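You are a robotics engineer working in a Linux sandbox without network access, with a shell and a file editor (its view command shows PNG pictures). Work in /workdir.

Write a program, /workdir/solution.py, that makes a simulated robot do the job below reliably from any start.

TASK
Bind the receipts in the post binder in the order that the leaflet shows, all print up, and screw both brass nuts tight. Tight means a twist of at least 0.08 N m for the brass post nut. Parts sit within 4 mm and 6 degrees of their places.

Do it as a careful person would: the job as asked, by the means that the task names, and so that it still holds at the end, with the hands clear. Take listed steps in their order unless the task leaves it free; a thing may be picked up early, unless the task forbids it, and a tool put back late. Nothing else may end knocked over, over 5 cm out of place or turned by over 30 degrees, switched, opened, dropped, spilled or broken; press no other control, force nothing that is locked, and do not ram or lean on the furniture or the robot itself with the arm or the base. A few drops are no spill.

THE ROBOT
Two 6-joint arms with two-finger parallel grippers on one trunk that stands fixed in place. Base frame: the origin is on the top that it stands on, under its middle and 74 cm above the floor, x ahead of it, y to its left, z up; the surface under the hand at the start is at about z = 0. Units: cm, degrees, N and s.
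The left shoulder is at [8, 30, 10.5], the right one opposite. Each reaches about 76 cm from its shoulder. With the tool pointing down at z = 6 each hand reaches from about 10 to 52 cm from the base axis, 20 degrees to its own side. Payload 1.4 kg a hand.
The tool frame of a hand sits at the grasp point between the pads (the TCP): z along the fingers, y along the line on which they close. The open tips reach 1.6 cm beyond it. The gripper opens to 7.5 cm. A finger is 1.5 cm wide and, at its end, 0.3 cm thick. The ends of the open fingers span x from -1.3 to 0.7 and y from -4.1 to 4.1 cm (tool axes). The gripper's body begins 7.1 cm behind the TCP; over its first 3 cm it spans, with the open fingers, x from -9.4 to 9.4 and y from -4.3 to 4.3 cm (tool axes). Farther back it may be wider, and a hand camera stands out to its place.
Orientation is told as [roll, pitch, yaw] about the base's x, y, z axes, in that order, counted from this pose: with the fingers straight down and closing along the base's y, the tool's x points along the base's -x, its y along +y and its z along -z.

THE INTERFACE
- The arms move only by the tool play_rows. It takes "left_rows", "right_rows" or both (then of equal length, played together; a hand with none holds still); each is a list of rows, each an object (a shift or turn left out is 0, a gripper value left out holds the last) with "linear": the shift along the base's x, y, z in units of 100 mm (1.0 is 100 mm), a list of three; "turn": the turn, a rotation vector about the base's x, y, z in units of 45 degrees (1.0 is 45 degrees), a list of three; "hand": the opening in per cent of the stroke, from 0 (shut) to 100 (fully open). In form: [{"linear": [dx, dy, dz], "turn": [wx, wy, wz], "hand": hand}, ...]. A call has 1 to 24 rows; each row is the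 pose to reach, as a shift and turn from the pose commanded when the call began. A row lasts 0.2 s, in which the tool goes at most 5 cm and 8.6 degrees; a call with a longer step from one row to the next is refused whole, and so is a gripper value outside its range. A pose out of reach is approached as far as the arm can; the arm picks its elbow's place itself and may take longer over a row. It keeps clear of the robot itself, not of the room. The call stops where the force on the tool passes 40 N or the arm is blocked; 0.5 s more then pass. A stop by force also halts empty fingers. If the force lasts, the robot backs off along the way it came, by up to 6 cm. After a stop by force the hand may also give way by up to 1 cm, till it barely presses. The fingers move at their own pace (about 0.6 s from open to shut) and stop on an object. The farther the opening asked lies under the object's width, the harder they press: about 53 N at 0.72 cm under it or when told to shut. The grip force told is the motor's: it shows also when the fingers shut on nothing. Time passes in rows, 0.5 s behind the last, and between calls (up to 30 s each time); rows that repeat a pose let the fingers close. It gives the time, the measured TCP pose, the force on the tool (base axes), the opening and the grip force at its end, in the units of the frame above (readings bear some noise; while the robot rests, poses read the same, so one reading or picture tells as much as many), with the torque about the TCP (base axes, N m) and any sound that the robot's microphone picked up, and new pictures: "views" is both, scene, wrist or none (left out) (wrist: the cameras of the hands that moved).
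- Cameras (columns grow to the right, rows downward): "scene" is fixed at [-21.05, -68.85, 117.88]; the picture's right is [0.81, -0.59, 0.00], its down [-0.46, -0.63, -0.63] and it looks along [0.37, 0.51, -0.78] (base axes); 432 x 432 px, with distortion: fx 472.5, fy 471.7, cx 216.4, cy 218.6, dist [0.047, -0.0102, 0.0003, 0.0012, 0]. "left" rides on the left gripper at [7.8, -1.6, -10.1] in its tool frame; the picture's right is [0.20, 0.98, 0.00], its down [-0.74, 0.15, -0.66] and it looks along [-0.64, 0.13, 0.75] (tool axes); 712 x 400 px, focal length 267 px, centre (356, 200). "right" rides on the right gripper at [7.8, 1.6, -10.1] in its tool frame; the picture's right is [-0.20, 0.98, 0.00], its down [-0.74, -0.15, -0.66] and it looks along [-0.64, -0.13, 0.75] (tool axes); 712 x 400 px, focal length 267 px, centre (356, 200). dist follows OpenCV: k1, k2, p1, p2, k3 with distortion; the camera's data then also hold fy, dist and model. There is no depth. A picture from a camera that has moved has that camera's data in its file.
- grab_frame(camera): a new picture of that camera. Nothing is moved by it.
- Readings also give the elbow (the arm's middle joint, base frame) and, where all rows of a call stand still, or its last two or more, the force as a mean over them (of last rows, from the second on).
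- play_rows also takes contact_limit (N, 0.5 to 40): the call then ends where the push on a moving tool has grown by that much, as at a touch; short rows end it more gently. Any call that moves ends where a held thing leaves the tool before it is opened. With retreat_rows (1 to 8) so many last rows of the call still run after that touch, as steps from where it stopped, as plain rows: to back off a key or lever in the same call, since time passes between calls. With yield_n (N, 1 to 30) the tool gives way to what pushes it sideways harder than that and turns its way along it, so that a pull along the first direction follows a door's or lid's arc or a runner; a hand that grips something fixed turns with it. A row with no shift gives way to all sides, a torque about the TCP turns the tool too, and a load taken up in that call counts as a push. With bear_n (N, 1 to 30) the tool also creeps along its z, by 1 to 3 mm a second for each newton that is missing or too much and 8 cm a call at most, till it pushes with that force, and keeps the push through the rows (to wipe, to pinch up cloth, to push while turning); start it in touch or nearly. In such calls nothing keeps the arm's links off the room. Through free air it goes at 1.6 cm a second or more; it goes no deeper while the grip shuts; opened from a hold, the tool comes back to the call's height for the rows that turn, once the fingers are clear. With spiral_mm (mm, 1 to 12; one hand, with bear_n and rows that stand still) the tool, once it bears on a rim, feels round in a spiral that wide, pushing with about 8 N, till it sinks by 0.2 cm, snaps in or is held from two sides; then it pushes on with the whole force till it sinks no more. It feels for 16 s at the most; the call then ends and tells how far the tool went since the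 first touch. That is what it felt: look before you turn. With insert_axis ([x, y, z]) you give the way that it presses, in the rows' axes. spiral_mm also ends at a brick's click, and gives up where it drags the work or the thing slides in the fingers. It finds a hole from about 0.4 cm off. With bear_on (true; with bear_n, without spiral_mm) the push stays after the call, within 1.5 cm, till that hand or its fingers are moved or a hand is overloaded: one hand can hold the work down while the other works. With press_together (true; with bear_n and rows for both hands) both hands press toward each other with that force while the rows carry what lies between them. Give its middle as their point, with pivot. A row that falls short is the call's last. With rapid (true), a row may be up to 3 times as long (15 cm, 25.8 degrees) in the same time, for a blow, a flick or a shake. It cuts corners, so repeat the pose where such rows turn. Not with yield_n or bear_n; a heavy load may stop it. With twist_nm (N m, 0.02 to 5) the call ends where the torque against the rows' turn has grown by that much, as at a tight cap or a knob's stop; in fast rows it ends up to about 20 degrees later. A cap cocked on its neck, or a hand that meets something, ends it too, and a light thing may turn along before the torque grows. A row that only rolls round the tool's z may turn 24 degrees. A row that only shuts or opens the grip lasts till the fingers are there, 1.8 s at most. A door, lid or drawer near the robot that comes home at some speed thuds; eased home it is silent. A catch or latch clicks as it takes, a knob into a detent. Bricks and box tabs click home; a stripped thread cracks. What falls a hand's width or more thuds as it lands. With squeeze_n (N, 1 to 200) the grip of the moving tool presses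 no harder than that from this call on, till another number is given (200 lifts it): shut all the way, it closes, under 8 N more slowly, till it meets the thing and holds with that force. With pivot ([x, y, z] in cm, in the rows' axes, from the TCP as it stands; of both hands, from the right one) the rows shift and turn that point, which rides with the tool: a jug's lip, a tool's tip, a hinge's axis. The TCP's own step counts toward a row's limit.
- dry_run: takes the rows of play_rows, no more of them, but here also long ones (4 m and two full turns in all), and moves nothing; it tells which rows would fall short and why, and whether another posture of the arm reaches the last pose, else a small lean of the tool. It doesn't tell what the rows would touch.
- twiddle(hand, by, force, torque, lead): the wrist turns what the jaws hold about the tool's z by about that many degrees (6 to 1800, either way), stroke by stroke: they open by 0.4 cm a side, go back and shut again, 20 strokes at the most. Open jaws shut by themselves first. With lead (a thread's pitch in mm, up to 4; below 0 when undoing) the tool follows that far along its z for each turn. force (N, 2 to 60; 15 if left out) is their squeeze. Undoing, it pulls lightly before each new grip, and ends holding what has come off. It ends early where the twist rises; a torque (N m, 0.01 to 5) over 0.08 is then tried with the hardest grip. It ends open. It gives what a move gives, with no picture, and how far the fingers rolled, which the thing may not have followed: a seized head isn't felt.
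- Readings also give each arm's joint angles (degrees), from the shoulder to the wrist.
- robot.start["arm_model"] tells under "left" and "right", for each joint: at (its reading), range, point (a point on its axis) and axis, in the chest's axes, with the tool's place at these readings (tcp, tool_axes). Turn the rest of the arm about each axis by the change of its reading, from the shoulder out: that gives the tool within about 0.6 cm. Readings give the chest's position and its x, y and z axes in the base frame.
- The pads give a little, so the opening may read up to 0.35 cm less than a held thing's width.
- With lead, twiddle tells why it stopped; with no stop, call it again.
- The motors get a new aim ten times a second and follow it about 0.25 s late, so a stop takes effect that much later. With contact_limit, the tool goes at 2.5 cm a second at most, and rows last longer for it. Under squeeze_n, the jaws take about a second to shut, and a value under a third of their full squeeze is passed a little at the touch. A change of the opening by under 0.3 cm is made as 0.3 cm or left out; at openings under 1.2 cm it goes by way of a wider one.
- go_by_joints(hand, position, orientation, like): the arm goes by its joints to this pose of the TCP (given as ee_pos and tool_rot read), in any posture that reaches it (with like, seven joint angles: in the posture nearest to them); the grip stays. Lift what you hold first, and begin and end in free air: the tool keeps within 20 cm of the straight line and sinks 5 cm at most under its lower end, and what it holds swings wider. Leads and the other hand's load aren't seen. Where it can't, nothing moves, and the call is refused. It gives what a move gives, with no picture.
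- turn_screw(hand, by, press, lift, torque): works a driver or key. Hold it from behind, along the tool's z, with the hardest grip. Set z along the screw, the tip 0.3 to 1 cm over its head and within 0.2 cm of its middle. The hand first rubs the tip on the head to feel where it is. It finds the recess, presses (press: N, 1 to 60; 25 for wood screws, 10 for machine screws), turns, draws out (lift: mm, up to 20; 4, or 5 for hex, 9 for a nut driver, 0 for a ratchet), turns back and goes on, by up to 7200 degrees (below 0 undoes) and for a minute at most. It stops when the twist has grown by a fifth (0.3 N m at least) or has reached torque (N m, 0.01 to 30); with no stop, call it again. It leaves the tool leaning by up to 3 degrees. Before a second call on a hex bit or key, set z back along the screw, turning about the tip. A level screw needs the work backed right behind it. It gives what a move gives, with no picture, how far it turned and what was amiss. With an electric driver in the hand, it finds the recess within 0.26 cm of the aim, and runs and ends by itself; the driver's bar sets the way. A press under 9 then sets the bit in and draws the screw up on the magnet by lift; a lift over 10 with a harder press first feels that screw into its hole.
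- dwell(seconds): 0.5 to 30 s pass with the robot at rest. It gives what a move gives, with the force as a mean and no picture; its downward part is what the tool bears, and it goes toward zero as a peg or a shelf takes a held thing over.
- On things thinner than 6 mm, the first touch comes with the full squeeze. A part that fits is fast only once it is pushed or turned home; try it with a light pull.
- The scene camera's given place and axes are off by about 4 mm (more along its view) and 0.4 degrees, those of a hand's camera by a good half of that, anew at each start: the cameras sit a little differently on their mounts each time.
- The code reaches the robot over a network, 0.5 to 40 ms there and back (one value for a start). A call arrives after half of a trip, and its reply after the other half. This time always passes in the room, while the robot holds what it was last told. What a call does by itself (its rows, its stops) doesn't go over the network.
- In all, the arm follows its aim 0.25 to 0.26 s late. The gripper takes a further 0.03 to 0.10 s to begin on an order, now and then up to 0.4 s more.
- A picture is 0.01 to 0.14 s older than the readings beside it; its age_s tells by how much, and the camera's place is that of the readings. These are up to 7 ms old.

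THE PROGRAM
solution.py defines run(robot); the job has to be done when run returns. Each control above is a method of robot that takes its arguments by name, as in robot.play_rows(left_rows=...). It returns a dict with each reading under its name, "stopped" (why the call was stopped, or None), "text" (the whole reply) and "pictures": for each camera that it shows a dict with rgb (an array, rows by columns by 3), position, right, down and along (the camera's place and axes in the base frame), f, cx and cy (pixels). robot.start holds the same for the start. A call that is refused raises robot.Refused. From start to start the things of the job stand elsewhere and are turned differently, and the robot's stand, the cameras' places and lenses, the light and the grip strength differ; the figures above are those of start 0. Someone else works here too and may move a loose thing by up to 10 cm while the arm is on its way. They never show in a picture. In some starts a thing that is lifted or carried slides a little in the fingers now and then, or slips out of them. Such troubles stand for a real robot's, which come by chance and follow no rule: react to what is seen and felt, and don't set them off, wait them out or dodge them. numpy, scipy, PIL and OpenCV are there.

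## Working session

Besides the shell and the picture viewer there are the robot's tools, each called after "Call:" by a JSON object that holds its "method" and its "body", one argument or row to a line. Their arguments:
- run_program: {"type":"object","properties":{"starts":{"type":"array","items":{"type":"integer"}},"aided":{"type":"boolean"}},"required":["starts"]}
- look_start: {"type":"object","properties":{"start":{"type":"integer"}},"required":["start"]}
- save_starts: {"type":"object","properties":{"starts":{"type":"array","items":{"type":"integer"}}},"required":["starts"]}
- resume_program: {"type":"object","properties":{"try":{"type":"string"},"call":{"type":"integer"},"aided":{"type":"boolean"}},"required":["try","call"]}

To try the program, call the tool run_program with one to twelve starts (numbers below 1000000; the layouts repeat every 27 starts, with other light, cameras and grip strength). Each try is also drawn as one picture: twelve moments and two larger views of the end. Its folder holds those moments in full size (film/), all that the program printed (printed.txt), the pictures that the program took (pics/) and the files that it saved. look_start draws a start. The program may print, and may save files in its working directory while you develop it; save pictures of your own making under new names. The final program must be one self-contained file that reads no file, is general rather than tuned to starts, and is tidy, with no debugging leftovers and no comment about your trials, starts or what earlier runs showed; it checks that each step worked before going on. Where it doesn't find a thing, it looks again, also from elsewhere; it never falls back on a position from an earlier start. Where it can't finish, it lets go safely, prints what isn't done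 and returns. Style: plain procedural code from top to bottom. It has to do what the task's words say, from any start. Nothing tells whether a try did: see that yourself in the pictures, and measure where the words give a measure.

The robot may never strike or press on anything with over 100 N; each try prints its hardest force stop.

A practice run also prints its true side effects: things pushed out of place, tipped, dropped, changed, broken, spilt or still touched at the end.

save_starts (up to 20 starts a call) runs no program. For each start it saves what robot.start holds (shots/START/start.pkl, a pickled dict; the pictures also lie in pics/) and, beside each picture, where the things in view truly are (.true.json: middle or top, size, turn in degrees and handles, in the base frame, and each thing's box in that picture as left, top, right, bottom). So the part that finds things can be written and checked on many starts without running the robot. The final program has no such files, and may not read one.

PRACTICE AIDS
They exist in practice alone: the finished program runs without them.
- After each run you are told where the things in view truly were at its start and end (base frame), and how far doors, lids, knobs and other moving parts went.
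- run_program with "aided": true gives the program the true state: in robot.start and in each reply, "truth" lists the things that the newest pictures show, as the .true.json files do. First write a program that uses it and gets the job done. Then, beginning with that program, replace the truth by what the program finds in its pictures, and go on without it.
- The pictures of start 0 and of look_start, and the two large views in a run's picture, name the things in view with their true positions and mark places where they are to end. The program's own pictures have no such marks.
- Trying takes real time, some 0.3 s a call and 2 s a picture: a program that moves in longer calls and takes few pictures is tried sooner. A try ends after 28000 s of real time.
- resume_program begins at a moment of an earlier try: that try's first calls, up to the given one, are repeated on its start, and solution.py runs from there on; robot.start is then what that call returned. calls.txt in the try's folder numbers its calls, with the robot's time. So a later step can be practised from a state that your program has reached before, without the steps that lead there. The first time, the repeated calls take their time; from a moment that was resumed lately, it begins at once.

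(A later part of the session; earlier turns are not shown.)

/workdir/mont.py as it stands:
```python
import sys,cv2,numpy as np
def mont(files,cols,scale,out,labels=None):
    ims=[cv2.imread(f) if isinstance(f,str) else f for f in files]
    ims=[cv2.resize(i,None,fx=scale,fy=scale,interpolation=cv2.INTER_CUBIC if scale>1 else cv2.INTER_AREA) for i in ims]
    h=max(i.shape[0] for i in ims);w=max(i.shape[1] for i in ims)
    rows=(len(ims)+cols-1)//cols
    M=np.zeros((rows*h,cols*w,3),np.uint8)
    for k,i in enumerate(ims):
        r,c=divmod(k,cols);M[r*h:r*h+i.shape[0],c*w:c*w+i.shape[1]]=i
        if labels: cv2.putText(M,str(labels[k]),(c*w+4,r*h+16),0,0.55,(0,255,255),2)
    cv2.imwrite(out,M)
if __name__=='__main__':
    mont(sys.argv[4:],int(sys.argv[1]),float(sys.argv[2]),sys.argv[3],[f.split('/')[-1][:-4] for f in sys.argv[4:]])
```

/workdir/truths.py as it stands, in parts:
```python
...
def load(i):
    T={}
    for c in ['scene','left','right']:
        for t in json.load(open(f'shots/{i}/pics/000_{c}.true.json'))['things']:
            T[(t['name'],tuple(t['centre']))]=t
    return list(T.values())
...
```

```bash
cd /workdir && cat src/d_plan.py
```

```text
# ---------------------------------------------------------------- ways through the room

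BOARD_TOP = SHAPES["board"]["size"][2]
CRUISE = 13.5
FINGERS = np.array([(x, y, z) for x in (-1, 0.6) for y in (-3.9, -2, 0, 2, 3.9) for z in (FINGER_END, -2.5)])
PALM = np.array([(x, y, -7.1) for x in (-9.4, -6, -3, 0, 3) for y in (-4.3, 0, 4.3)]
                + [(x, y, z) for x, z in ((9.4, -8.7), (10.8, -10.4), (6.2, -11.5), (-9.4, -10.5)) for y in (-3.8, 0, 3.8)])
BODY = np.vstack([FINGERS, PALM])
WRIST_MOTOR = np.array([-12.9, 0, -14.1])
PILLARS = [(6, 30, 7.4, 17), (6, -30, 7.4, 17), (0, 0, 6.0, 200)]  # the robot's own shoulders and trunk: x, y, radius, height


def shoulder_of(hand):
    return np.array([6.0, 30 * SIDE[hand]])


def other_than(hand):
    return "left" if hand == "right" else "right"


def bearing_of(hand, point):
    """The direction of a point from a shoulder, and its distance."""
    x, y = point[:2] - shoulder_of(hand)
    return np.degrees(np.arctan2(y, x)), np.hypot(x, y)


def nearest_hand(point):
    return min(SIDE, key=lambda hand: abs(bearing_of(hand, point)[1] - 24))


def stack_height():
    """The height of what is on the posts, above the board."""
    return sum(shape_of(name)["size"][2] for name in bound if name not in NUTS)


def footprint(name):
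    length, width, height = shape_of(name)["size"]
    ends = (-length / 2, length / 2 + 1.4 * ("card" in name))
    return np.array([(x, y, -height) for x in np.linspace(*ends, 7) for y in (-width / 2, 0, width / 2)])


def gap_to(points, pose, name):
    """How far, seen from above, a set of points, or each of many, is from a thing."""
    shape = shape_of(name)
    local = carry(inverse(pose), points)[..., :2] - [shape["middle"], 0]
    return (np.abs(local) - np.array(shape["size"][:2]) / 2).max(axis=-1).min(axis=-1)


def leaflet_gap(points):
    """How far to the side of the leaflets those of a set of points are that reach behind their faces."""
    x, y, z = np.moveaxis(points, -1, 0)
    aside = y - room["middle"] if "middle" in room else 0 * y
    gaps = np.min([np.abs(aside) - LEAFLET_HALF, aside - RIGHT_END + 6, LEFT_END + 8 - aside], axis=0)
    return np.where(x > LEAFLET_FOOT - 0.5 + z / 2, gaps, np.inf).min(axis=-1)


def is_clear(points, floor=-1.0, margin=0.3, at_binder=False):
    """Whether a set of points, or each of many, keeps off the table, the robot's trunk, the leaflets and the binder."""
    x, y, z = np.moveaxis(points, -1, 0)
    hit = z < floor
    for middle_x, middle_y, radius, height in PILLARS:
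        hit |= (np.hypot(x - middle_x, y - middle_y) < radius) & (z < height)
    if "board" in things and not at_binder:
        along, across, up = np.moveaxis(carry(inverse(things["board"]), points), -1, 0)
        hit |= (np.abs(along - 0.7) < 7.3 + margin) & (np.abs(across) < 2.8 + margin) & (up < stack_height() + 1)
        hit |= (np.hypot(np.abs(along) - 4, across - 1.7) < max(1.7 + margin, 3.0)) & (up < POST_TOP + 0.3)
    return ~hit.any(axis=-1) & (leaflet_gap(points) > margin - 1)


def shoulder_gap(hand, tools):
    """For a tool pose, or for each of many, how much room the gripper's body and its camera have beside the arm's own foot."""
    way = carry_each(tools, [(-4.4, 0, -5.2), (10.2, 0, -9.1)]) - [5.8, 30 * SIDE[hand], 0]
    return (np.linalg.norm(np.maximum(np.abs(way) - [0, 2.1, 8.6], 0), axis=-1) - [13.9, 6.9]).min(axis=-1)


def leaned(hand, pose):
    """The pose, with the fingers tilted away from the shoulder as far as it takes to reach it; or None."""
    outward = bearing_of(hand, pose[:3, 3])[0]
    for lean in range(0, 42, 2):
        tilted = turn(z=outward) @ turn(y=-lean) @ turn(z=-outward) @ pose
        tilted[:3, 3] = pose[:3, 3]
        if leeway(joints_for(hand, tilted)) > 1.5:
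            return tilted
    return None


def raised(hand, q, height, furthest):
    """Joint readings for the tool at this height above where it is at q, drawn in as far as need be."""
    pose = forward(hand, q + arms[hand]["offset"])
    outward = pose[:2, 3] - shoulder_of(hand)
    radius = np.linalg.norm(outward)
    for inward in np.arange(max(radius - furthest, 0), 45, 2.0):
        higher = leaned(hand, shift(*-outward / radius * inward, max(height - pose[2, 3], 0)) @ pose)
        if higher is not None and np.linalg.norm(turn_of(higher @ inverse(pose))) < 5 + inward:
            return joints_for(hand, higher)
    return q


def travel(hand, pose, opening=None):
    """Takes the tool to a pose in free air, by the lowest way that keeps it and what it holds clear of things."""
    arm = arms[hand]
    first, last = arm["q"], reach(hand, pose)
    points = BODY if arm["holds"] is None else np.vstack([BODY, carry(arm["grasped"], footprint(arm["holds"]))])
    up, down = (raised(hand, q, CRUISE, 99) for q in (first, last))
    out, back = (raised(hand, q, CRUISE + 1, 30) for q in (first, last))
    ways = []
    for stops in ([], [down], [up], [up, down], [up, out, back, down]):
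        corners = [first, *stops, last]
        path = [q for a, b in zip(corners, corners[1:]) if np.abs(a - b).max() > 0.01 for q in joint_line(hand, a, b)]
        ways.append((sum(not is_clear(carry(forward(hand, q + arm["offset"]), points), floor=2.8, margin=2.5) for q in path[1:-2]), path))
    if not follow(hand, min(ways, key=lambda way: way[0])[1], opening):
        raise Trouble("a move was stopped")


def facing(hand, bearing, radius, height, lean=0):
    """The pose with the tool at this bearing and distance from the shoulder."""
    return shift(*shoulder_of(hand), height) @ turn(z=bearing) @ shift(x=radius) @ turn(y=-lean) @ DOWN


def make_way_for(hand):
    """Moves the other arm aside."""
    other = other_than(hand)
    beside = SIDE[other] * room.get("middle", 0) + 25
    aside = leaned(other, facing(other, SIDE[other] * np.clip(np.degrees(np.arctan2(beside, 19)), 0, 70), 19, 13))
    if np.linalg.norm((tool_pose(other) - aside)[:3, 3]) > 5:
        travel(other, aside)


def look_at(hand, point, height=1.0):
    """Takes a picture from where a point at this height shows best: just short of the shut fingers, or else beside them."""
    bearing, choices = bearing_of(hand, point)[0], []
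    for swing, radius in [(0, radius) for radius in range(16, 56, 2)] + [(-30, 16), (30, 16)]:
        pose = leaned(hand, facing(hand, bearing + swing, radius, 12.5 + height / 5, -10 * (radius < 18)))
        if pose is not None and ((swing, radius) == (0, 16) or is_clear(carry(shift(x=2) @ pose, BODY), margin=2.5)):
            _, down, along = carry(inverse(pose @ arms[hand]["mount"]), [*point[:2], height])
            miss = abs(np.degrees(np.arctan2(down, along)) + 19)
            choices.append((9 + miss / 5 if swing else miss, pose))
    make_way_for(hand)
    travel(hand, min(choices, key=lambda choice: choice[0])[1], opening=0)
    return look(hand)


def likely_place(name):
    """Where to look first: where a thing was lost, else on its side of the binder."""
    aside = 0 if name in ("board", "strip") else -24 if kind_of(name) in ("bundle", "nut") else 28
    return room["lost at"].get(name, np.array([36, room.get("middle", 0) + aside]))


def survey(wanted, most=30):
    """Looks over the table, at the most promising places first, until it is known where these things are.

    After each search in vain, it looks from other places."""
    visited, stagger = [], np.array([(0, 0), (6, 6), (-6, -6)])[len(room["vain searches"]) % 3]
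    for _ in range(most):
        sought = [name for name in missing() if name in wanted]
        if not sought:
            return
        kinds = [kind_of(name) for name in sought]
        hints = [pose[:2, 3] for kind, pose in room["hints"] if kind in kinds
                 and all(gap_to(pose[None, :3, 3], place, name) > 0.5 for name, place in things.items())]
        grid = [np.array([x, room.get("middle", 0) + y]) for x in (15, 30, 45, 58) for y in range(-45, 46, 15)]
        places = [(place, 0) for place in grid] + [(place, 25) for place in hints]
        places += [(room["lost at"][name], 40) for name in sought if name in room["lost at"]]
        if "orange bundle" in sought and "yellow bundle" in things:
            places.append((things["yellow bundle"][:2, 3], 15))
        choices = []
        for place, promise in places:
            gaps = np.linalg.norm(np.reshape(visited, (-1, 2)) - place, axis=1)
            if in_work_area(place) and not (gaps < 5).any():
                far = min(np.linalg.norm(place - likely_place(name)) for name in sought)
                choices.append((0.7 * far + np.maximum(24 - gaps, 0).sum() - promise, place))
        if not choices:
            return
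        visited.append(min(choices, key=lambda choice: choice[0])[1])
        room["hints"] = [hint for hint in room["hints"] if np.linalg.norm(hint[1][:2, 3] - visited[-1]) > 5]
        take_stock(look_at(nearest_hand(visited[-1]), visited[-1] + stagger))


def seek(name):
    survey([name])
    if name not in things:
        room["vain searches"].append(name)
        raise Trouble("the " + name + " is not to be found")


# ---------------------------------------------------------------- choosing a grip

LEANS = (0, 8, 16, 24, 32, 38, 42, -10, -20)
RELAY = 16  # what laying a thing down on its way costs, in the units of strain


def opening_for(name):
    return min(shape_of(name)["size"][1] + 2.4, 7.5)


def grip_on(name, spin, lean, along=0.0):
    """The tool's pose in a thing's frame.  It leans about the line on which the fingers close."""
    depth = shape_of(name)["depth"] - (0 if name in NUTS else 0.75 * abs(np.sin(np.radians(lean))))
    return shift(along, 0, -depth) @ turn(z=spin) @ turn(y=-lean) @ DOWN @ shift(-FINGER_MIDDLE, 0, -FINGER_END)


def spins_for(name):
    """The ways round in which the hand can take a thing, as far as they differ."""
    return (0, 180) if len(shape_of(name)["spins"]) == 1 else (0,)


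def alike(name, poses):
    """For a pose, or for each of many, the poses in which a thing looks the same."""
    return poses[..., None, :, :] @ np.array([turn(z=spin) for spin in shape_of(name)["spins"]])


def strain(hand, name, poses, grip, lifts=(0, 3), at_binder=False, least=3.0):
    """How awkward a thing is to hold with this grip at each of these poses and so far above them; infinite if it can't be."""
    tools = poses @ grip
    room_left = np.min([leeway(joints_for(hand, shift(z=lift) @ tools)) for lift in lifts], axis=0)
    beside = shoulder_gap(hand, tools)
    swing, roll = joints_for(hand, tools)[..., 0], joints_for(hand, tools)[..., 5]
    towards_trunk = np.maximum(swing - 70, 0) * (np.linalg.norm(tools[..., :2, 3] - shoulder_of(hand), axis=-1) > 25)
    cost = 60 / np.clip(room_left, 1, 20) + np.abs(roll) / 50 + 12 * np.maximum(3.5 - beside, 0) + towards_trunk
    reach_out = opening_for(name) / 2 + 0.3
    body = carry_each(tools, np.vstack([PALM, FINGERS * [1, reach_out / 3.9, 1]]))
    possible = (room_left > least) & (beside > 0) & (towards_trunk < 9) & is_clear(body, at_binder=at_binder)
    cost += 6 * np.maximum(3.5 - leaflet_gap(body), 0)
    if not at_binder:
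        tips = carry_each(tools, [(x, y, FINGER_END) for x in (-1, 0.6) for y in (-reach_out, reach_out)])
        gap = np.min([gap_to(tips, things[other], other) for other in things if other != name], axis=0)
        cost += 60 * np.clip(0.6 - gap, 0, 1) + 8 * np.maximum(3.5 - body[..., :len(PALM), 2].min(axis=-1), 0)
    return np.where(possible, cost, np.inf)


def easiest(hand, name, pose, grip, **options):
    """The least strain of a grip among the poses that are like this one, and that pose."""
    poses = alike(name, pose)
    costs = strain(hand, name, poses, grip, **options)
    return costs.min(), poses[costs.argmin()]


def setbacks(name, hand, grip):
    """What it costs that a grip has failed before."""
    return 12 * sum(failed[:2] == (name, hand) and np.allclose(failed[2], grip) for failed in room["failed"])


def seat_of(name):
    """A thing's pose in the binder's frame when it has gone down the posts; a nut's when it starts on its stud."""
    if name in NUTS:
        return shift(*POSTS[NUTS.index(name)]) @ shift(z=POST_TOP - BOARD_TOP + 0.85)
    return shift(0, 1.7 * (name == "strip"), stack_height() + shape_of(name)["size"][2])


def rise_to_tips(name):
    """How far above its seat a thing is when it touches the tips of the studs."""
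    return POST_TOP - BOARD_TOP + shape_of(name)["size"][2] - seat_of(name)[2, 3]


def grips_for_binder(name):
    """The grips with which a hand can put a thing on the posts: cost, hand, grip and the thing's pose on the binder."""
    choices = []
    for hand in SIDE:
        binder = arms[hand].get("binder", things["board"])
        for spin in spins_for(name):
            for lean in LEANS:
                grip = grip_on(name, spin, lean)
                cost, pose = easiest(hand, name, binder @ seat_of(name), grip, lifts=(0.3, rise_to_tips(name) + 1.6), at_binder=True, least=4)
                if cost < np.inf:
                    choices.append((cost + abs(lean) / 2 + lean ** 2 / 40 + setbacks(name, hand, grip), hand, grip, inverse(binder) @ pose))
    return sorted(choices, key=lambda choice: choice[0])


def grips_for_moving(name):
    """The grips with which a hand can lift a thing from where it lies: cost, hand and grip.  A far one may be taken askew."""
    length, width, _ = shape_of(name)["size"]
    alongs = (0,) if name in NUTS else np.array([0, -0.2, 0.2, -0.37, 0.37]) * length
    for skews in (0,), (-12, 12) if width > 5 else ():
        choices = []
        for hand, spin in itertools.product(SIDE, spins_for(name)):
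            grips = [(abs(lean) / 3 + 2 * abs(along) + abs(skew) / 2, grip_on(name, spin + skew, lean, along))
                     for lean, along, skew in itertools.product(LEANS, alongs, skews)]
            grips = [(cost + easiest(hand, name, things[name], grip)[0] + setbacks(name, hand, grip), hand, grip) for cost, grip in grips]
            choices += [choice for choice in sorted(grips, key=lambda choice: choice[0])[:4] if choice[0] < np.inf]
        if choices:
            break
    return choices


def free_spots(name, near):
    """Poses on the bare table where a thing could be laid down, and for each the cost of its narrowness and its distance from a point."""
    others = [(pose, other) for other, pose in things.items() if other != name] + [(pose, "cover") for pose in room["rests"].values()]
    others += [(shift(*point), NUTS[0]) for point in room["clutter"]]
    yaws = range(0, 360 // len(shape_of(name)["spins"]), 20)
    spots = np.array([shift(x, room["middle"] + y, shape_of(name)["size"][2]) for x in range(12, 51, 2) for y in range(-48, 21, 2)])
    spots = (spots[:, None] @ np.array([turn(z=yaw) for yaw in yaws])).reshape(-1, 4, 4)
    points = carry_each(spots, footprint(name))
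    gap = np.min([gap_to(points, *other) for other in others], axis=0)
    free = is_clear(points) & (gap > 1.4) & (points[..., 0].min(axis=-1) > 9) & (points[..., 0].max(axis=-1) < LEAFLET_FOOT - 2)
    return spots[free], 4 * np.maximum(4.5 - gap[free], 0) + 0.1 * np.linalg.norm(spots[free, :2, 3] - near, axis=1)


def clutter_at(view, name, spot):
    """The points on and round a spot for a thing at which the picture shows something else than the table or that thing."""
    length, width, height = shape_of(name)["size"]
    ahead = length / 2 + 1.4 * ("card" in name)
    points = carry(spot, [(x, y, 0.8 - height) for x in np.arange(-length / 2 - 0.6, ahead + 0.7, 0.4)
                          for y in np.arange(-width / 2 - 0.8, width / 2 + 0.9, 0.4)])
    at = pixels(view, points)[None]
    taken = np.max([sample(likeness(view, colour), at)[0] for colour in [*HUES, "brass"]], axis=0) > 0.75
    return points[taken & (sample(view["clear"], at)[0] > 0.99) & (gap_to(points[:, None], things[name], name) > 2.5)]


def plan_relay(name, binder_grips):
    """The cost, hand, grip and spot with which to move a thing on its way to the binder.  The cost is infinite if there is none."""
    spots, narrowness = free_spots(name, things[name][:2, 3])

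    def holding(hand, grip, least):
        return strain(hand, name, alike(name, spots), grip, least=least)

    onward = narrowness + np.min([cost + holding(hand, grip, 6).min(axis=1) for cost, hand, grip, _ in binder_grips[:5]], axis=0)
    plain = [holding(hand, grip_on(name, spin, lean), 6).min(axis=1) for hand in SIDE for spin in spins_for(name) for lean in (0, 16)]
    again = np.min([costs + (costs + onward).min(initial=np.inf) for costs in plain], axis=0)
    onward = np.minimum(onward, narrowness + again + RELAY)
    best = (np.inf, None, None, None)
    for cost, hand, grip in grips_for_moving(name) if len(spots) else []:
        costs = cost + holding(hand, grip, 4) + onward[:, None] + RELAY
        best = min(best, (costs.min(), hand, grip, alike(name, spots).reshape(-1, 4, 4)[costs.argmin()]), key=lambda plan: plan[0])
    return best


def plan_binding(name, binder_grips):
    """The cost, hand, grip and seat with which to put a thing straight on the posts."""
    plans = [(cost + easiest(hand, name, things[name], grip)[0], hand, grip, seat) for cost, hand, grip, seat in binder_grips]
    return min(plans, key=lambda plan: plan[0])
```

```bash
cd /workdir && grep -h "!!" runs/03[0-4]*/notes.txt | grep -v "stops so far" | sed 's/^\[[0-9]* [0-9]*s\] //' | sed 's/[0-9.]\+/N/g' | cut -c1-170 | sort | uniq -c | sort -rn | head -20; grep "!!" runs/034_start282/notes.txt | grep -v "stops so far"| cut -c1-260 | head -12; ls runs/034_start282 runs/034_start282/film | head -40
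```

```text
     17    !! play_rows stopped in row N (left hand): the torque grew by the amount asked; the commanded pose is now the measured one ['stopped in row N (left hand): the torque g
     10    !! play_rows None ["left hand out of reach, approached as far as the arm can: row N (row N: the arm would meet the robot's body; short by N cm and N degrees)"]
      4    !! play_rows stopped in row N (left hand): the force on the tool passed its limit at N N (the readings are from after the stop); the commanded pose is now the measured
      3    !! play_rows stopped in row N (left hand): the held thing left the tool; the commanded pose is now the measured one ['stopped in row N (left hand): the held thing left
      2    !! play_rows stopped in row N (right hand): the arm was blocked; the commanded pose is now the measured one ['the right forearm leant on something, up to N N', 'stoppe
      2    !! play_rows None ["left hand out of reach, approached as far as the arm can: row N (row N: the arm can't take that pose from this posture; short by N cm and N degrees
      1    !! play_rows stopped in row N (right hand): the held thing left the tool; the commanded pose is now the measured one ['stopped in row N (right hand): the held thing le
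      1    !! play_rows None ['left hand out of reach, approached as far as the arm can: row N (row N: joint N at its end (N is at the shoulder); short by N cm and N degrees)']
[291 577s]    !! play_rows None ["left hand out of reach, approached as far as the arm can: row 1 (row 1: the arm would meet the robot's body; short by 1.3 cm and 4.0 degrees)"]
[301 592s]    !! play_rows None ["left hand out of reach, approached as far as the arm can: row 1 (row 1: the arm would meet the robot's body; short by 1.3 cm and 5.0 degrees)"]
[310 604s]    !! play_rows None ["left hand out of reach, approached as far as the arm can: row 1 (row 1: the arm would meet the robot's body; short by 1.8 cm and 6.0 degrees)"]
[320 621s]    !! play_rows None ["left hand out of reach, approached as far as the arm can: row 1 (row 1: the arm would meet the robot's body; short by 1.4 cm and 5.0 degrees)"]
[329 633s]    !! play_rows None ["left hand out of reach, approached as far as the arm can: row 1 (row 1: the arm would meet the robot's body; short by 1.6 cm and 6.0 degrees)"]
[339 649s]    !! play_rows None ["left hand out of reach, approached as far as the arm can: row 1 (row 1: the arm would meet the robot's body; short by 1.3 cm and 5.0 degrees)"]
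[348 662s]    !! play_rows None ["left hand out of reach, approached as far as the arm can: row 4 (row 4: the arm would meet the robot's body; short by 1.9 cm and 3.0 degrees)"]
[357 674s]    !! play_rows None ["left hand out of reach, approached as far as the arm can: row 1 (row 1: the arm would meet the robot's body; short by 1.6 cm and 4.0 degrees)"]
[366 686s]    !! play_rows None ["left hand out of reach, approached as far as the arm can: row 4 (row 4: the arm would meet the robot's body; short by 1.4 cm and 3.0 degrees)"]
runs/034_start282:
calls.txt
film
film.png
layout.json
log.pkl
notes.txt
pics
printed.txt
solution.py
state_110.pkl
state_137.pkl
state_160.pkl
state_183.pkl
state_211.pkl
state_22.pkl
state_235.pkl
state_250.pkl
state_264.pkl
state_277.pkl
state_294.pkl
state_304.pkl
state_313.pkl
state_323.pkl
state_332.pkl
state_342.pkl
state_351.pkl
state_36.pkl
state_360.pkl
state_58.pkl
state_86.pkl

runs/034_start282/film:
00_0s.png
01_26s.png
02_69s.png
03_92s.png
04_116s.png
05_149s.png
06_213s.png
```

View /workdir/runs/034_start282/film.png

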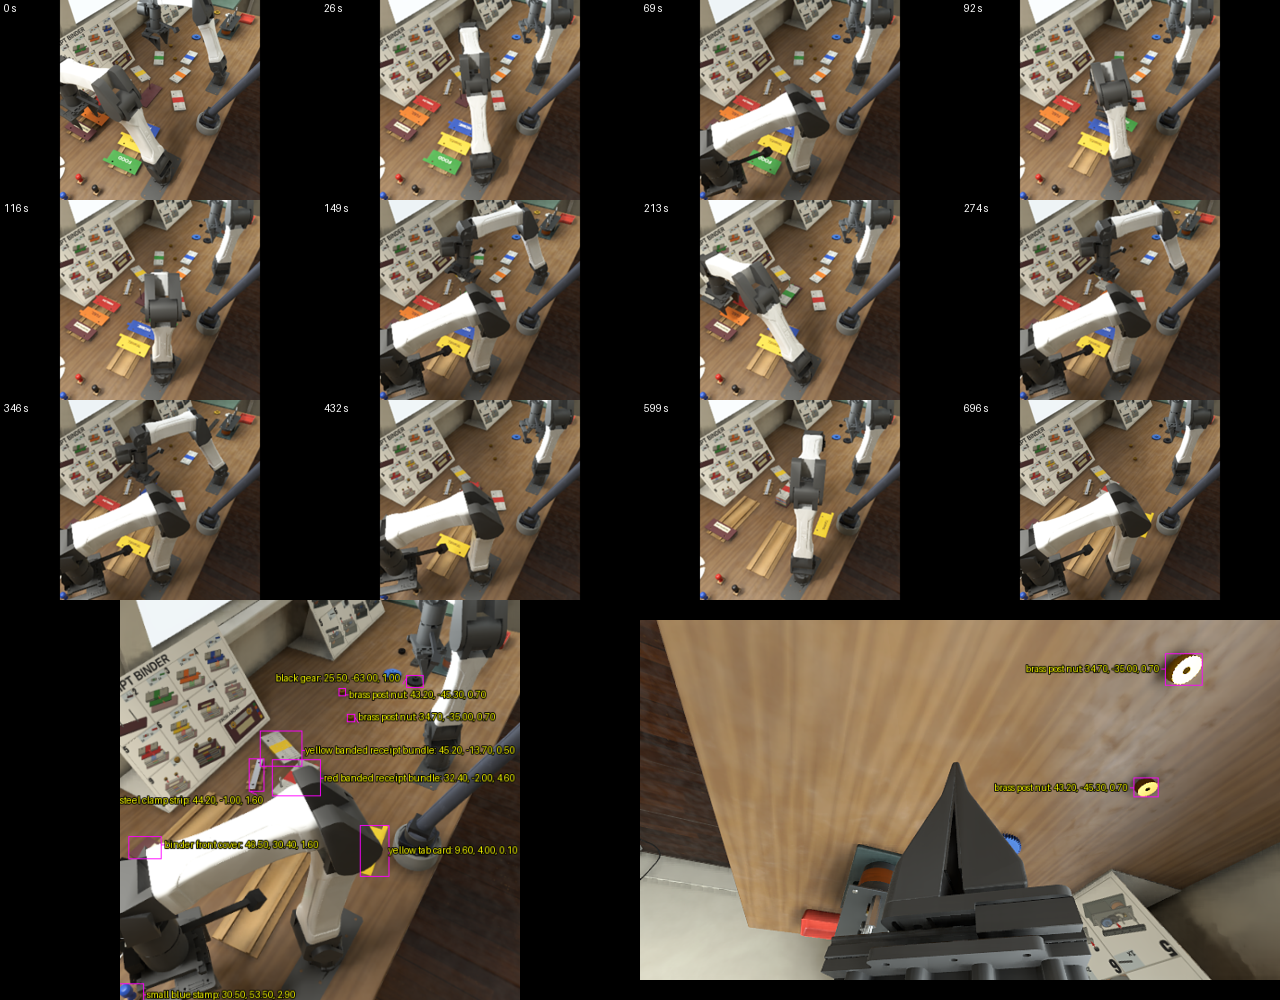

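```bash
cd /workdir && cat dev.py | head -90; cat r2.py; cat t74.py; cat dv.py | head -40
```

```text
# ---- DEV
import pickle, time, traceback, json
FIRST = {}
np.set_printoptions(precision=2, suppress=True, linewidth=200)
TRUTH = {}
LOG = []
T0 = time.time()
LIMIT = 5400
class Enough(Exception): pass
class Spy:
    def __init__(s, r):
        s.r = r; s.Refused = r.Refused; s.start = r.start; s.n = 0; s.note(r.start); s.last = r.start
    def note(s, reply):
        for t in reply.get('truth') or []:
            if 'nut' not in t['name']: TRUTH[t['name']] = t
        for t in reply.get('truth') or []:
            key = (t['name'], len([k for k in FIRST if k[0] == t['name'] and np.linalg.norm(np.subtract(FIRST[k]['centre'], t['centre'])) > 1]) if 'nut' in t['name'] else 0)
            if key not in FIRST and not room.get('moved'): FIRST[key] = t; json.dump(list(FIRST.values()), open('layout.json', 'w'))
        if reply.get('truth'):
            TRUTH['nuts'] = [t for t in reply['truth'] if 'nut' in t['name']]
    def __getattr__(s, name):
        def call(**k):
            if time.time() - T0 > LIMIT: raise Enough()
            reply = getattr(s.r, name)(**k); s.n += 1; s.note(reply)
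            if name not in ('grab_frame', 'dry_run'): s.last = reply
            extra = [l for l in reply['text'].split('\n') if not l.startswith(('left_', 'right_', 'chest', 'time_s', 'stops so far')) and 'joints allow' not in l]
            if name not in ('grab_frame', 'dry_run') and (extra or reply['stopped']) and 'torque grew' not in reply['text']: say('   !!', name, reply['stopped'], extra)
            return reply
        return call
OUT = open('notes.txt', 'w')
def say(*a):
    R = room.get('robot'); print('[%d %.0fs]' % (R.n, R.last['time_s']) if R else '', *a, file=OUT, flush=True)
_look = look
def look(hand):
    import sys
    v = _look(hand); a = arms[hand]
    LOG.append(dict(n=room['robot'].n, hand=hand, q=v['q'], offset=a['offset'].copy(), doubt=a['doubt'].copy(), width=a['width'], tag=sys._getframe(1).f_code.co_name, truth=dict(TRUTH),
                    things=dict(things), bound=list(bound), holds=a['holds'], grasped=a.get('grasped'), binder=a.get('binder'), mount=a['mount']))
    if len(LOG) % 10 == 0: pickle.dump(LOG, open('log.pkl', 'wb'))
    return v
def tname(name):
    return {'board': 'binder back board', 'cover': 'binder front cover', 'strip': 'steel clamp strip'}.get(name, name.replace(' card', ' tab card').replace(' bundle', ' banded receipt bundle'))
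def show(name):
    if 'nut' in name: return ' '.join(f"N{t['centre']} y{t['yaw']} t{t['tilt']} z{t['foot_top_z']}" for t in TRUTH.get('nuts', []))
    t = TRUTH.get(tname(name)); return f"T{t['centre'][:2]} y{t['yaw']} t{t['tilt']} z{t['foot_top_z']}" if t else ''
def pp(p): return f"{p[:3,3]} {turn_of(p @ DOWN if p[2,2] < 0 else p)}"
def force(hand):
    r = room['robot'].last; return f"F {r[hand+'_ft_force']} T {r[hand+'_torque']} w {r[hand+'_gripper_width']} g {r[hand+'_grasp_force']}"
def note(tag, name, *a):
    if tag in ('top', 'held'):
        e = inverse(a[1]) @ a[0]['pose']; say(tag, name, 'ag %.2f seen %.2f' % (a[0]['agree'], a[0]['seen']), 'd', pp(e), show(name), show('board') if tag == 'top' and name != 'board' else '')
    elif tag in ('plan', 'relay'):
        g = a[1]; say('==', tag, name, a[0], 'flip' if g[0, 0] > 0 else 'straight', 'lean %.0f' % np.degrees(np.arcsin(g[0, 2] * -np.sign(g[0, 0]))), 'along %.0f' % g[0, 3], pp(a[2]), 'from', pp(things[name]), *a[3:])
    elif tag == 'dip':
        say(tag, a[0], 'exp', a[1], 'gap %.2f sunk %.2f' % a[2:4], force(a[4]) if name in NUTS + ['strip'] else '')
    elif tag == 'checkpoint': checkpoint()
    elif tag == 'stroke':
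        h = a[0]; q = arms[h]['q']; say(tag, a[1], 'turns %.2f' % room['turns'][name], 'z %.2f' % a[2][2], 'at', np.abs(np.array(a[3]) - q).sum(axis=1).argmin() + 1, 'of', len(a[3]), force(h), show('board'))
    elif tag == 'close':
        say(tag, name, None if a[0] is None else pp(inverse(a[1]) @ a[0]), show(name))
    elif tag == 'gripped':
        say(tag, (tool_pose(a[1]) - a[0])[:3, 3], force(a[1]))
    elif tag == 'pressed down': say(tag, (tool_pose(a[0]) - a[1])[:3, 3], force(a[0]))
    elif tag == 'lowered':
        h = [h for h in arms if arms[h]['holds']][0]; say(tag, (tool_pose(h) - a[0])[:3, 3], force(h))
    else: say(tag, name, *[pp(x) if getattr(x, 'shape', 0) == (4, 4) else np.round(x, 2) if not isinstance(x, str) else x for x in a])
def checkpoint():
    pickle.dump((arms, things, bound, tight, {k: v for k, v in room.items() if k != 'robot'}), open('state_%d.pkl' % room['robot'].n, 'wb'))
def restore(robot, run, n):
    start_arms(Spy(robot)); room['robot'].n = n
    a, t, b, ti, r = pickle.load(open(f'/workdir/runs/{run}/state_{n}.pkl', 'rb')); arms.update(a); things.update(t); bound[:] = b; tight[:] = ti; room.update({'vain searches': [], 'turns': dict.fromkeys(NUTS, 0.0)}); room.update(r)
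def run(robot):
    restore(robot, '031_start86', 369)
    try:
        say(bound[-1], [h for h in arms if 'binder' in arms[h]])
        bound.pop()
        look('left'); say(show('strip'), show('board'))
        press_down('left', 'strip')
        v = look('left'); say(show('strip'), show('board'))
        say(see_binder(v, arms['left']['binder'], bound + ['strip']))
        bound.append('strip')
        for name in NUTS:
            for _ in range(4):
                if name not in bound:
                    note("checkpoint", name); attempt(bind, name)
            break
        look('left'); say(show('nut'), show('strip'))
    except Exception: say(traceback.format_exc()); raise
    finally: pickle.dump(LOG, open('log.pkl', 'wb')); say('end')
from dv import *
ims=[]
for arg in sys.argv[1:]:
    run,ns=arg.split(':');ns=[int(x) for x in ns.split(',')]
    for v in views_of(run if '_' in run else '033_start'+run,lambda e:e['n'] in ns):
        im=cv2.resize(v['raw'][...,::-1],None,fx=.66,fy=.66,interpolation=cv2.INTER_AREA);cv2.putText(im,'%s %d %s'%(run[-3:],v['log']['n'],v['log']['tag']),(2,12),0,.5,(255,0,0));ims.append(im)
mont(ims,3,1,'v/a.png')
import importlib.util,pickle,sys,glob,json,numpy as np,cv2,types,time,os
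np.set_printoptions(precision=2,suppress=True,linewidth=200)
S=types.ModuleType('S')
exec(compile(''.join(open(f).read() for f in sorted(glob.glob('/workdir/src/[a-y]_*.py'))),'sol','exec'),S.__dict__)
S.note=lambda *a:None
from mont import mont
def dots(im,view,P,col=(255,255,0),sc=1,o=(0,0)):
    for u in S.pixels(view,P):
        if abs(u).max()<2000: cv2.circle(im,tuple(np.int32(((u-o+.5)*sc-.5)*8)),5,col,-1,cv2.LINE_AA,3)
def draw(im,view,shape,pose,col=(255,255,0),sc=1,o=(0,0)):
    p,_=S.outline(shape,S.carry(S.inverse(pose),view['pose'][:3,3]),'both')
    if len(shape['holes']): p=np.vstack([p,S.hole_rims(shape)[0]])
    dots(im,view,S.carry(pose,p),col,sc,o)
def bgr(view): return np.uint8(np.clip(view['rgb'][...,::-1],0,255)).copy()
def crop(v,x0,y0,x1,y1,sc): return cv2.resize(v['raw'][y0:y1,x0:x1,::-1],None,fx=sc,fy=sc,interpolation=cv2.INTER_CUBIC)
def views_of(run,want=lambda e:True):
    d=glob.glob(f'/workdir/runs/{run}*')[0]
    L=pickle.load(open(d+'/log.pkl','rb'))
    fs=sorted((f for f in glob.glob(d+'/pics/*.png') if not os.path.basename(f).startswith('000')),key=lambda f:int(os.path.basename(f).split('_')[0]))
    S.start_arms(types.SimpleNamespace(start=pickle.load(open('/workdir/shots/0/start.pkl','rb'))))
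    for e,f in zip(L,fs[len(fs)-len(L):] if len(fs)>=len(L) and len(L)%10 else fs):
        if not want(e): continue
        a=S.arms[e['hand']];a.update({k:e[k] for k in('q','offset','doubt','width','holds','grasped')})
        a['mount']=e.get('mount',a['mount']);S.things.clear();S.things.update(e['things']);S.bound[:]=e['bound']
        pic=json.load(open(f[:-4]+'.json'));pic['rgb']=cv2.imread(f)[...,::-1]
        v=S.make_view(e['hand'],pic);v['log']=e;v['raw']=pic['rgb'];v['file']=f
        yield v
```

```bash
cd /workdir && grep -n "TROUBLE\|== \|close\|gripped" runs/034_start291/notes.txt | sed 's/  */ /g' | cut -c1-190 | sed -n 1,62p
```

```text
3:[43 106s] == plan green card right straight lean 0 along -0 [0. 0. 0.2] [ 0. 0. -0.] from [20.26 7.14 1.5 ] [ 0. 0. -14.81]
26:[51 126s] close green card [-1.32 -0.1 0.06] [0. 0. 0.51] T[20.9, 6.5] y-12.0 t0 z[1.3, 1.5]
27:[54 130s] close green card [ 0.11 -0.05 -0.02] [ 0. 0. -0.04] T[20.9, 6.5] y-12.0 t0 z[1.3, 1.5]
28:[58 139s] gripped [ 0.01 -0.04 -0.06] F [-0.1, -2.4, 4.2] T [0.01, -0.03, 0.01] w 5.49 g 58.3
41:[70 156s] == plan green bundle right straight lean 0 along -0 [ 0. -0. 1.1] [ 0. -0. -0.] from [ 45.43 -46.89 0.9 ] [ 0. 0. -2.69]
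46:[76 168s] close green bundle [-0.33 0.62 0.01] [0. 0. 0.04] T[46.2, -46.5] y0.0 t0 z[0.0, 0.9]
47:[78 172s] gripped [-0.02 0.01 -0.05] F [-4.7, 0.4, 1.9] T [0.12, -0.21, 0.01] w 5.49 g 57.7
61:[94 202s] == relay orange card left straight lean 16 along -1 [32. -3.08 0.2 ] [ -0. -0. -100.] from [46.01 2.21 1.56] [0. 0. 0.36] 10
62:[97 209s] == relay orange card right straight lean 24 along -1 [ 32. -43.08 0.2 ] [ 0. 0. -20.] from [46.01 2.21 1.56] [0. 0. 0.36] 9
63:[97 209s] == plan orange card right straight lean 16 along -1 [ 0. -0. 1.3] [-0. -0. -0.] from [46.01 2.21 1.56] [0. 0. 0.36]
68:[103 225s] close orange card [-0.73 0.11 -0.04] [ 0. 0. -1.83] T[47.2, 1.8] y0.0 t0 z[1.3, 1.5]
69:[106 232s] gripped [-0. 0.01 -0.15] F [-9.4, -7.7, -0.1] T [0.12, 0.02, 0.13] w 5.47 g 58.0
82:[186 388s] TROUBLE orange bundle the orange bundle is not to be found
83:[193 401s] == plan orange bundle right flip lean -0 along 0 [ 0. -0. 2.2] [-0. -0. -0.] from [ 17.21 -59.89 0.9 ] [ 0. 0. 29.64]
121:[208 440s] close orange bundle [-0.02 -1.32 0. ] [0. 0. 0.38] T[19.7, -42.6] y152.0 t0 z[0.0, 0.9]
122:[211 443s] close orange bundle [ 0.07 -0.02 0.01] [ 0. 0. -0.02] T[19.7, -42.6] y152.0 t0 z[0.0, 0.9]
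123:[213 448s] gripped [ 0. 0.07 -0.15] F [-1.2, 1.8, 4.1] T [0.08, -0.05, 0.07] w 5.49 g 57.8
136:[226 472s] == plan blue card right flip lean -0 along 0 [0. 0. 2.4] [ 0. 0. -0.] from [ 16.06 -10.52 1.5 ] [ 0. 0. -10.68]
141:[232 483s] close blue card [-0.67 0.05 0.01] [ 0. 0. -3.46] T[17.4, -10.3] y-12.0 t0 z[1.3, 1.5]
142:[234 487s] gripped [-0.04 0.01 -0.1 ] F [1.0, -0.5, 3.8] T [-0.11, 0.2, 0.03] w 5.49 g 57.9
159:[253 516s] == plan blue bundle right flip lean -0 along 0 [0. 0. 3.3] [ 0. 0. -0.] from [ 42.86 -59.69 0.9 ] [ 0. 0. 50.72]
164:[260 533s] close blue bundle [ 0.58 0.62 -0.01] [0. 0. 0.18] T[43.4, -58.7] y53.0 t0 z[0.0, 0.9]
165:[263 540s] gripped [-0.06 0.13 -0.07] F [-4.8, 3.3, 2.7] T [0.11, -0.07, 0.11] w 5.49 g 57.9
178:[276 562s] == plan red card right straight lean 8 along -0 [-0. 0. 3.5] [-0. 0. 0.] from [46.61 -6.61 1. ] [0. 0. 0.92]
183:[283 579s] close red card [-1.42 0.3 0.5 ] [ 0. 0. -2.86] T[47.2, -6.8] y0.0 t0 z[1.3, 1.5]
184:[286 583s] close red card [ 0.02 0.02 -0.04] [ 0. 0. -0.19] T[47.2, -6.8] y0.0 t0 z[1.3, 1.5]
185:[290 592s] gripped [-0.01 0.04 0.19] F [-2.5, -2.1, 3.5] T [0.08, 0.13, 0.03] w 5.47 g 57.7
198:[304 615s] == relay red bundle right flip lean -20 along -3 [ 14. -47.08 0.9 ] [ 0. 0. 80.] from [ 18.92 -29.25 0.9 ] [ 0. 0. 169.11] 115
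199:[306 620s] == relay red bundle right flip lean -20 along -3 [ 34. -47.08 0.9 ] [ 0. 0. 80.] from [ 18.92 -29.25 0.9 ] [ 0. 0. 169.11] 0
200:[309 626s] close red bundle [ 1.25 0.24 -0.01] [ 0. 0. -1.95] T[19.2, -29.4] y168.0 t0 z[0.0, 0.9]
201:[309 626s] TROUBLE red bundle another grip is needed
202:[314 632s] == relay red bundle right flip lean -20 along -5 [ 34. -45.08 0.9 ] [ 0. 0. 80.] from [ 17.65 -29.25 0.89] [ 0. 0. 167.16] 0
203:[317 637s] close red bundle [-0.08 -0.03 0.01] [0. 0. 0.25] T[19.2, -29.4] y168.0 t0 z[0.0, 0.9]
204:[320 645s] gripped [-0.02 0.4 1.11] F [0.5, -3.0, 18.2] T [0.42, -0.89, -0.04] w 7.49 g 0.0
205:[320 645s] TROUBLE red bundle the fingers do not get down beside it
206:[325 652s] == relay red bundle right flip lean -20 along -5 [ 34. -45.08 0.9 ] [ 0. 0. 80.] from [ 17.74 -29.24 0.9 ] [ 0. 0. 167.41] 0
207:[328 657s] close red bundle [-0.02 0.04 0.01] [0. 0. 0.01] T[19.2, -29.4] y168.0 t0 z[0.0, 0.9]
208:[331 664s] gripped [-0.26 0.57 1.05] F [-0.1, -3.9, 18.8] T [0.55, -1.01, -0.11] w 7.43 g 0.1
209:[331 664s] TROUBLE red bundle the fingers do not get down beside it
210:[336 671s] == relay red bundle right flip lean -20 along -5 [ 34. -45.08 0.9 ] [ 0. 0. 80.] from [ 17.74 -29.28 0.9 ] [ 0. 0. 167.42] 24
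211:[338 675s] == relay red bundle right flip lean -20 along -5 [ 16. -59.08 0.9 ] [ 0. 0. 40.] from [ 17.74 -29.28 0.9 ] [ 0. 0. 167.42] 0
212:[341 682s] close red bundle [-0.03 -0.07 -0.01] [0. 0. 0.05] T[19.2, -29.4] y168.0 t0 z[0.0, 0.9]
213:[344 689s] gripped [-0.09 0.49 1.22] F [-0.1, -4.2, 19.4] T [0.46, -1.01, -0.07] w 7.49 g 0.1
214:[344 689s] TROUBLE red bundle the fingers do not get down beside it
215:[349 697s] == relay red bundle right flip lean -20 along -5 [ 16. -59.08 0.9 ] [ 0. 0. 40.] from [ 17.79 -29.22 0.89] [ 0. 0. 167.47] 0
216:[352 704s] close red bundle [-0.05 0.02 0.02] [0. 0. 0.03] T[19.2, -29.4] y168.0 t0 z[0.0, 0.9]
217:[355 711s] gripped [-0.05 0.41 1.17] F [0.2, -4.8, 18.4] T [0.57, -0.99, -0.09] w 7.49 g 0.0
218:[355 711s] TROUBLE red bundle the fingers do not get down beside it
219:[360 720s] == relay red bundle right flip lean -20 along -5 [ 16. -59.08 0.9 ] [ 0. 0. 40.] from [ 17.83 -29.24 0.91] [ 0. 0. 167.5] 0
220:[363 726s] close red bundle [ 0. 0.02 -0.01] [0. 0. 0.06] T[19.2, -29.4] y168.0 t0 z[0.0, 0.9]
221:[366 734s] gripped [-0.08 0.48 1.18] F [2.8, -6.6, 19.1] T [0.62, -1.02, -0.17] w 7.49 g 0.1
222:[366 734s] TROUBLE red bundle the fingers do not get down beside it
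223:[371 742s] == relay red bundle right flip lean -20 along -5 [ 16. -59.08 0.9 ] [ 0. 0. 40.] from [ 17.82 -29.26 0.9 ] [ 0. 0. 167.56] 0
224:[374 748s] close red bundle [ 0.01 -0.02 -0. ] [ 0. 0. -0.01] T[19.2, -29.4] y168.0 t0 z[0.0, 0.9]
225:[377 755s] gripped [-0.19 0.56 1.18] F [1.5, -5.6, 19.9] T [0.68, -1.1, -0.22] w 7.49 g 0.1
226:[377 755s] TROUBLE red bundle the fingers do not get down beside it
227:[382 764s] == relay red bundle right flip lean -20 along -5 [ 16. -59.08 0.9 ] [ 0. 0. 40.] from [ 17.82 -29.23 0.89] [ 0. 0. 167.55] 0
228:[385 770s] close red bundle [ 0.03 -0.02 0. ] [ 0. 0. -0.05] T[19.2, -29.4] y168.0 t0 z[0.0, 0.9]
229:[388 778s] gripped [-0.49 0.64 1.11] F [1.9, -6.7, 20.9] T [0.69, -1.17, -0.26] w 7.43 g 0.0
230:[388 778s] TROUBLE red bundle the fingers do not get down beside it
231:[393 785s] == relay red bundle right flip lean -20 along -5 [ 16. -59.08 0.9 ] [ 0. 0. 40.] from [ 17.8 -29.21 0.9 ] [ 0. 0. 167.51] 0
232:[396 792s] close red bundle [-0.05 -0.02 0.01] [ 0. 0. -0.] T[19.2, -29.4] y168.0 t0 z[0.0, 0.9]
```

```bash
cd /workdir && grep -n "first nut" runs/034_start292/notes.txt | head -2 | cut -c1-100; n=$(grep "first nut" runs/034_start292/notes.txt | head -1 | sed 's/^\[\([0-9]*\).*/\1/'); ./nt 034_start292 $n 900 40 250
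```

```text
342:[480 900s] == relay first nut right straight lean 0 along -0 [20.  -2.5  1.3] [ 0.  0. 60.] from
343:[483 906s] close first nut [-0.22 -0.01  0.  ] [ 0.  0. -0.] N[43.1, -35.5, 0.7] y80.0 t0 z[0.0,
[480] == relay first nut right straight lean 0 along -0 [20. -2.5 1.3] [ 0. 0. 60.] from [ 42.36 -35.34 1.3 ] [0. 0. 0.] 0
[483] close first nut [-0.22 -0.01 0. ] [ 0. 0. -0.] N[43.1, -35.5, 0.7] y80.0 t0 z[0.0, 1.3]
[486] gripped [0.1 0.02 0.07] F [-1.5, -1.4, 4.2] T [0.11, -0.03, 0.09] w 2.03 g 60.2
[488] held first nut ag 1.00 seen 0.55 d [-0.04 -0. -0.21] [-0.19 0.77 -0. ] N[58.9, -25.9, 0.7] y6.0 t0 z[0.0, 1.3] N[42.8, -35.6, 4.4] y79.0 t1 z[3.7, 5.1] 
[492] == plan first nut left straight lean 0 along -0 [-4. 1.7 8.45] [ 0. 0. 60.] from [20. -2.5 1.3] [ 0. 0. 60.]
[496] stud [0. 0.] 0.43
[496] stud [ 2.75 -2.25] 0.36
[496] top cover ag 0.96 seen 0.67 d [-0.14 -0.45 -0.12] [ 0.77 0.6 -0.87] T[32.3, 8.0] y-91.0 t0 z[6.1, 6.6] T[32.4, 7.4] y-91.0 t0 z[0.0, 8.3]
[496] studs [-0.21 0.21 2.56 -2.45] [-0.01 0.09 -0.27 -0.66]
[496] top strip ag 0.96 seen 0.91 d [-0.03 -0. 0.1 ] [ 1.09 -1.17 0.31] T[34.1, 8.0] y-91.0 t0 z[6.6, 7.1] T[32.4, 7.4] y-91.0 t0 z[0.0, 8.3]
[499] close first nut [-0.45 0.21 0. ] [ 0. 0. -0.] N[58.9, -25.9, 0.7] y6.0 t0 z[0.0, 1.3] N[20.9, -2.3, 0.7] y139.0 t0 z[0.0, 1.3]
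[501] gripped [-0.05 -0.08 -0.06] F [-0.3, 4.2, 3.0] T [-0.1, 0.07, -0.07] w 1.95 g 59.8
[503] held first nut ag 1.00 seen 0.45 d [ 0.12 -0.05 -0.06] [-0.11 0.3 0. ] N[58.9, -25.9, 0.7] y6.0 t0 z[0.0, 1.3] N[20.8, -2.2, 4.8] y146.0 t2 z[4.1, 5.5] 
[505] held first nut ag 0.79 seen 0.40 d [0.49 0.08 0.13] [ 0.43 -0.48 -0. ] N[58.9, -25.9, 0.7] y6.0 t0 z[0.0, 1.3] N[34.1, 11.8, 11.0] y170.0 t1 z[10.3, 11.6] 
[507] dip [0.27 0.17] exp [ 0.04 -0.11] gap 0.67 sunk -0.03 F [-4.3, 4.0, 5.4] T [-0.13, 0.01, 0.03] w 1.95 g 60.0
[511] dip [ 0.07 -0.16] exp [ 0.04 -0.11] gap 0.73 sunk 0.08 F [-6.0, 5.7, 4.4] T [-0.13, 0.02, -0.01] w 1.95 g 60.4
[514] dip [-0. -0.16] exp [ 0.04 -0.11] gap 0.66 sunk 0.08 F [-5.2, 4.8, 3.6] T [-0.1, -0.04, -0.02] w 1.95 g 59.6
[517] dip [0.06 0.04] exp [ 0.04 -0.11] gap 0.45 sunk 0.07 F [-5.6, 5.1, 4.0] T [-0.14, -0.03, -0.02] w 1.95 g 60.1
[520] dip [-0.02 -0.14] exp [ 0.04 -0.11] gap 0.66 sunk 0.11 F [-5.3, 5.7, 4.6] T [-0.11, -0.01, -0.05] w 1.95 g 60.1
[523] dip [ 0.19 -0.13] exp [ 0.04 -0.11] gap 0.65 sunk 0.09 F [-5.9, 5.7, 3.6] T [-0.12, 0.0, 0.01] w 1.95 g 59.8
[526] dip [-0.12 -0.05] exp [ 0.04 -0.11] gap 0.57 sunk 0.47 F [-6.6, 4.0, 2.6] T [-0.08, -0.01, 0.03] w 1.95 g 59.9
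[526] lowered [-0.24 -0.03 0.1 ] F [-6.6, 4.0, 2.6] T [-0.08, -0.01, 0.03] w 1.95 g 59.9
[529] stud [1.25 1.25] 0.44
[529] top cover ag 0.88 seen 0.67 d [-0.04 -0.17 0.17] [0.61 1.06 0.92] T[32.3, 8.0] y-91.0 t0 z[6.1, 6.6] T[32.4, 7.4] y-90.0 t0 z[0.0, 8.3]
[529] studs [1.18 0.74] [-0.04 0.07 0. 0.01]
[529] top strip ag 0.97 seen 0.78 d [-0.01 -0.07 -0.01] [0.78 0.6 0.2 ] T[34.1, 8.0] y-91.0 t0 z[6.6, 7.1] T[32.4, 7.4] y-90.0 t0 z[0.0, 8.3]
[529] top first nut ag 0.30 seen 1.00 d [-0.03 0.04 8.58] [-0.02 0.05 0. ] N[58.9, -25.9, 0.7] y6.0 t0 z[0.0, 1.3] N[30.4, 11.9, 7.3] y25.0 t180 z[6.6, 7.9] T[32.4, 7.4] y-90.0 t0 z[0.0, 8.3]
[532] stud [ 2.75 -2.5 ] 0.44
[532] top cover ag 0.92 seen 0.67 d [ 0.05 -0.11 0.04] [0.62 1.2 0.88] T[32.3, 8.0] y-91.0 t0 z[6.1, 6.6] T[32.4, 7.4] y-90.0 t0 z[0.0, 8.3]
[532] studs [ 2.66 -3.03] [-0.25 -0.11 -0.06 -0. ]
[532] top strip ag 1.00 seen 0.90 d [0.17 0.09 0.09] [0.79 0.75 0.38] T[34.1, 8.0] y-91.0 t0 z[6.6, 7.1] T[32.4, 7.4] y-90.0 t0 z[0.0, 8.3]
[532] top first nut ag 0.36 seen 1.00 d [-0.04 -0.06 7.53] [ 0.21 -0.03 -0. ] N[58.9, -25.9, 0.7] y6.0 t0 z[0.0, 1.3] N[30.4, 11.9, 7.3] y25.0 t180 z[6.6, 7.9] T[32.4, 7.4] y-90.0 t0 z[0.0, 8.3]
[534] stud [ 1.75 -2.25] 0.5
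[534] top cover ag 0.92 seen 0.67 d [ 0.26 -0. -0.03] [0.64 0.78 0.86] T[32.3, 8.0] y-91.0 t0 z[6.1, 6.6] T[32.4, 7.4] y-90.0 t0 z[0.0, 8.3]
[537] stud [ 2.75 -2.25] 0.46
[537] top cover ag 0.89 seen 0.67 d [-0.11 -0.12 0.11] [0.64 0.79 0.1 ] T[32.3, 8.0] y-91.0 t0 z[6.1, 6.6] T[32.4, 7.4] y-90.0 t0 z[0.0, 8.3]
[537] studs [ 2.64 -2.59] [-0.23 -0.09 -0.05 0. ]
[537] top strip ag 0.99 seen 0.91 d [0.14 0.07 0.09] [0.83 0.35 0.26] T[34.1, 8.0] y-91.0 t0 z[6.6, 7.1] T[32.4, 7.4] y-90.0 t0 z[0.0, 8.3]
[537] top first nut ag 0.26 seen 1.00 d [-0.05 0.01 8.22] [-0.18 0.07 0. ] N[58.9, -25.9, 0.7] y6.0 t0 z[0.0, 1.3] N[30.4, 11.9, 7.3] y25.0 t180 z[6.6, 7.9] T[32.4, 7.4] y-90.0 t0 z[0.0, 8.3]
[539] stud [1. 1.25] 0.46
```

```bash
cd /workdir && python - <<'E'
import pickle
L=pickle.load(open('runs/034_start291/log.pkl','rb'))
import numpy as np
np.set_printoptions(precision=1,suppress=True)
prev={}
for e in L:
    if e['n']>330: break
    t={k:v[:2,3] for k,v in e['things'].items() if 'bundle' in k}
    ch={k:v for k,v in t.items() if k not in prev or np.abs(prev[k]-v).max()>2}
    gone=[k for k in prev if k not in t]
    if ch or gone: print(e['n'],e['hand'],e['tag'],ch,'gone',gone)
    prev=t
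print([ (e['n'],e['hand'][0]) for e in L if e['n']<200 and e['tag']=='look_at'])
E
python t74.py 034_start291:317,328; cp v/a.png v/b.png
```

```text
7 left look_at {'yellow bundle': array([ 17.9, -60.5]), 'blue bundle': array([ 42.9, -59.7])} gone []
10 right look_at {'red bundle': array([ 18.9, -29.3])} gone []
12 right look_at {'green bundle': array([ 45.4, -46.9])} gone []
80 right pick {} gone ['green bundle']
196 right measure_binder {'orange bundle': array([ 17.2, -59.9])} gone ['yellow bundle']
215 right pick {} gone ['orange bundle']
265 right pick {} gone ['blue bundle']
306 right look_at {'yellow bundle': array([ 18.7, -43. ])} gone []
[(7, 'l'), (10, 'r'), (12, 'r'), (14, 'r'), (16, 'r'), (19, 'l'), (22, 'r'), (24, 'r'), (26, 'r'), (28, 'r'), (30, 'r'), (32, 'r'), (34, 'r'), (36, 'r'), (38, 'r'), (41, 'r'), (43, 'r'), (45, 'r'), (94, 'l'), (97, 'r'), (120, 'r'), (122, 'r'), (124, 'r'), (126, 'r'), (128, 'r'), (130, 'r'), (132, 'r'), (134, 'r'), (136, 'r'), (138, 'r'), (140, 'r'), (142, 'r'), (144, 'r'), (146, 'r'), (148, 'r'), (150, 'r'), (152, 'r'), (155, 'l'), (158, 'r'), (160, 'r'), (162, 'r'), (165, 'l'), (169, 'r'), (171, 'r'), (173, 'r'), (176, 'l'), (179, 'r'), (182, 'l'), (184, 'l'), (186, 'l'), (191, 'r'), (193, 'r'), (198, 'r')]
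```

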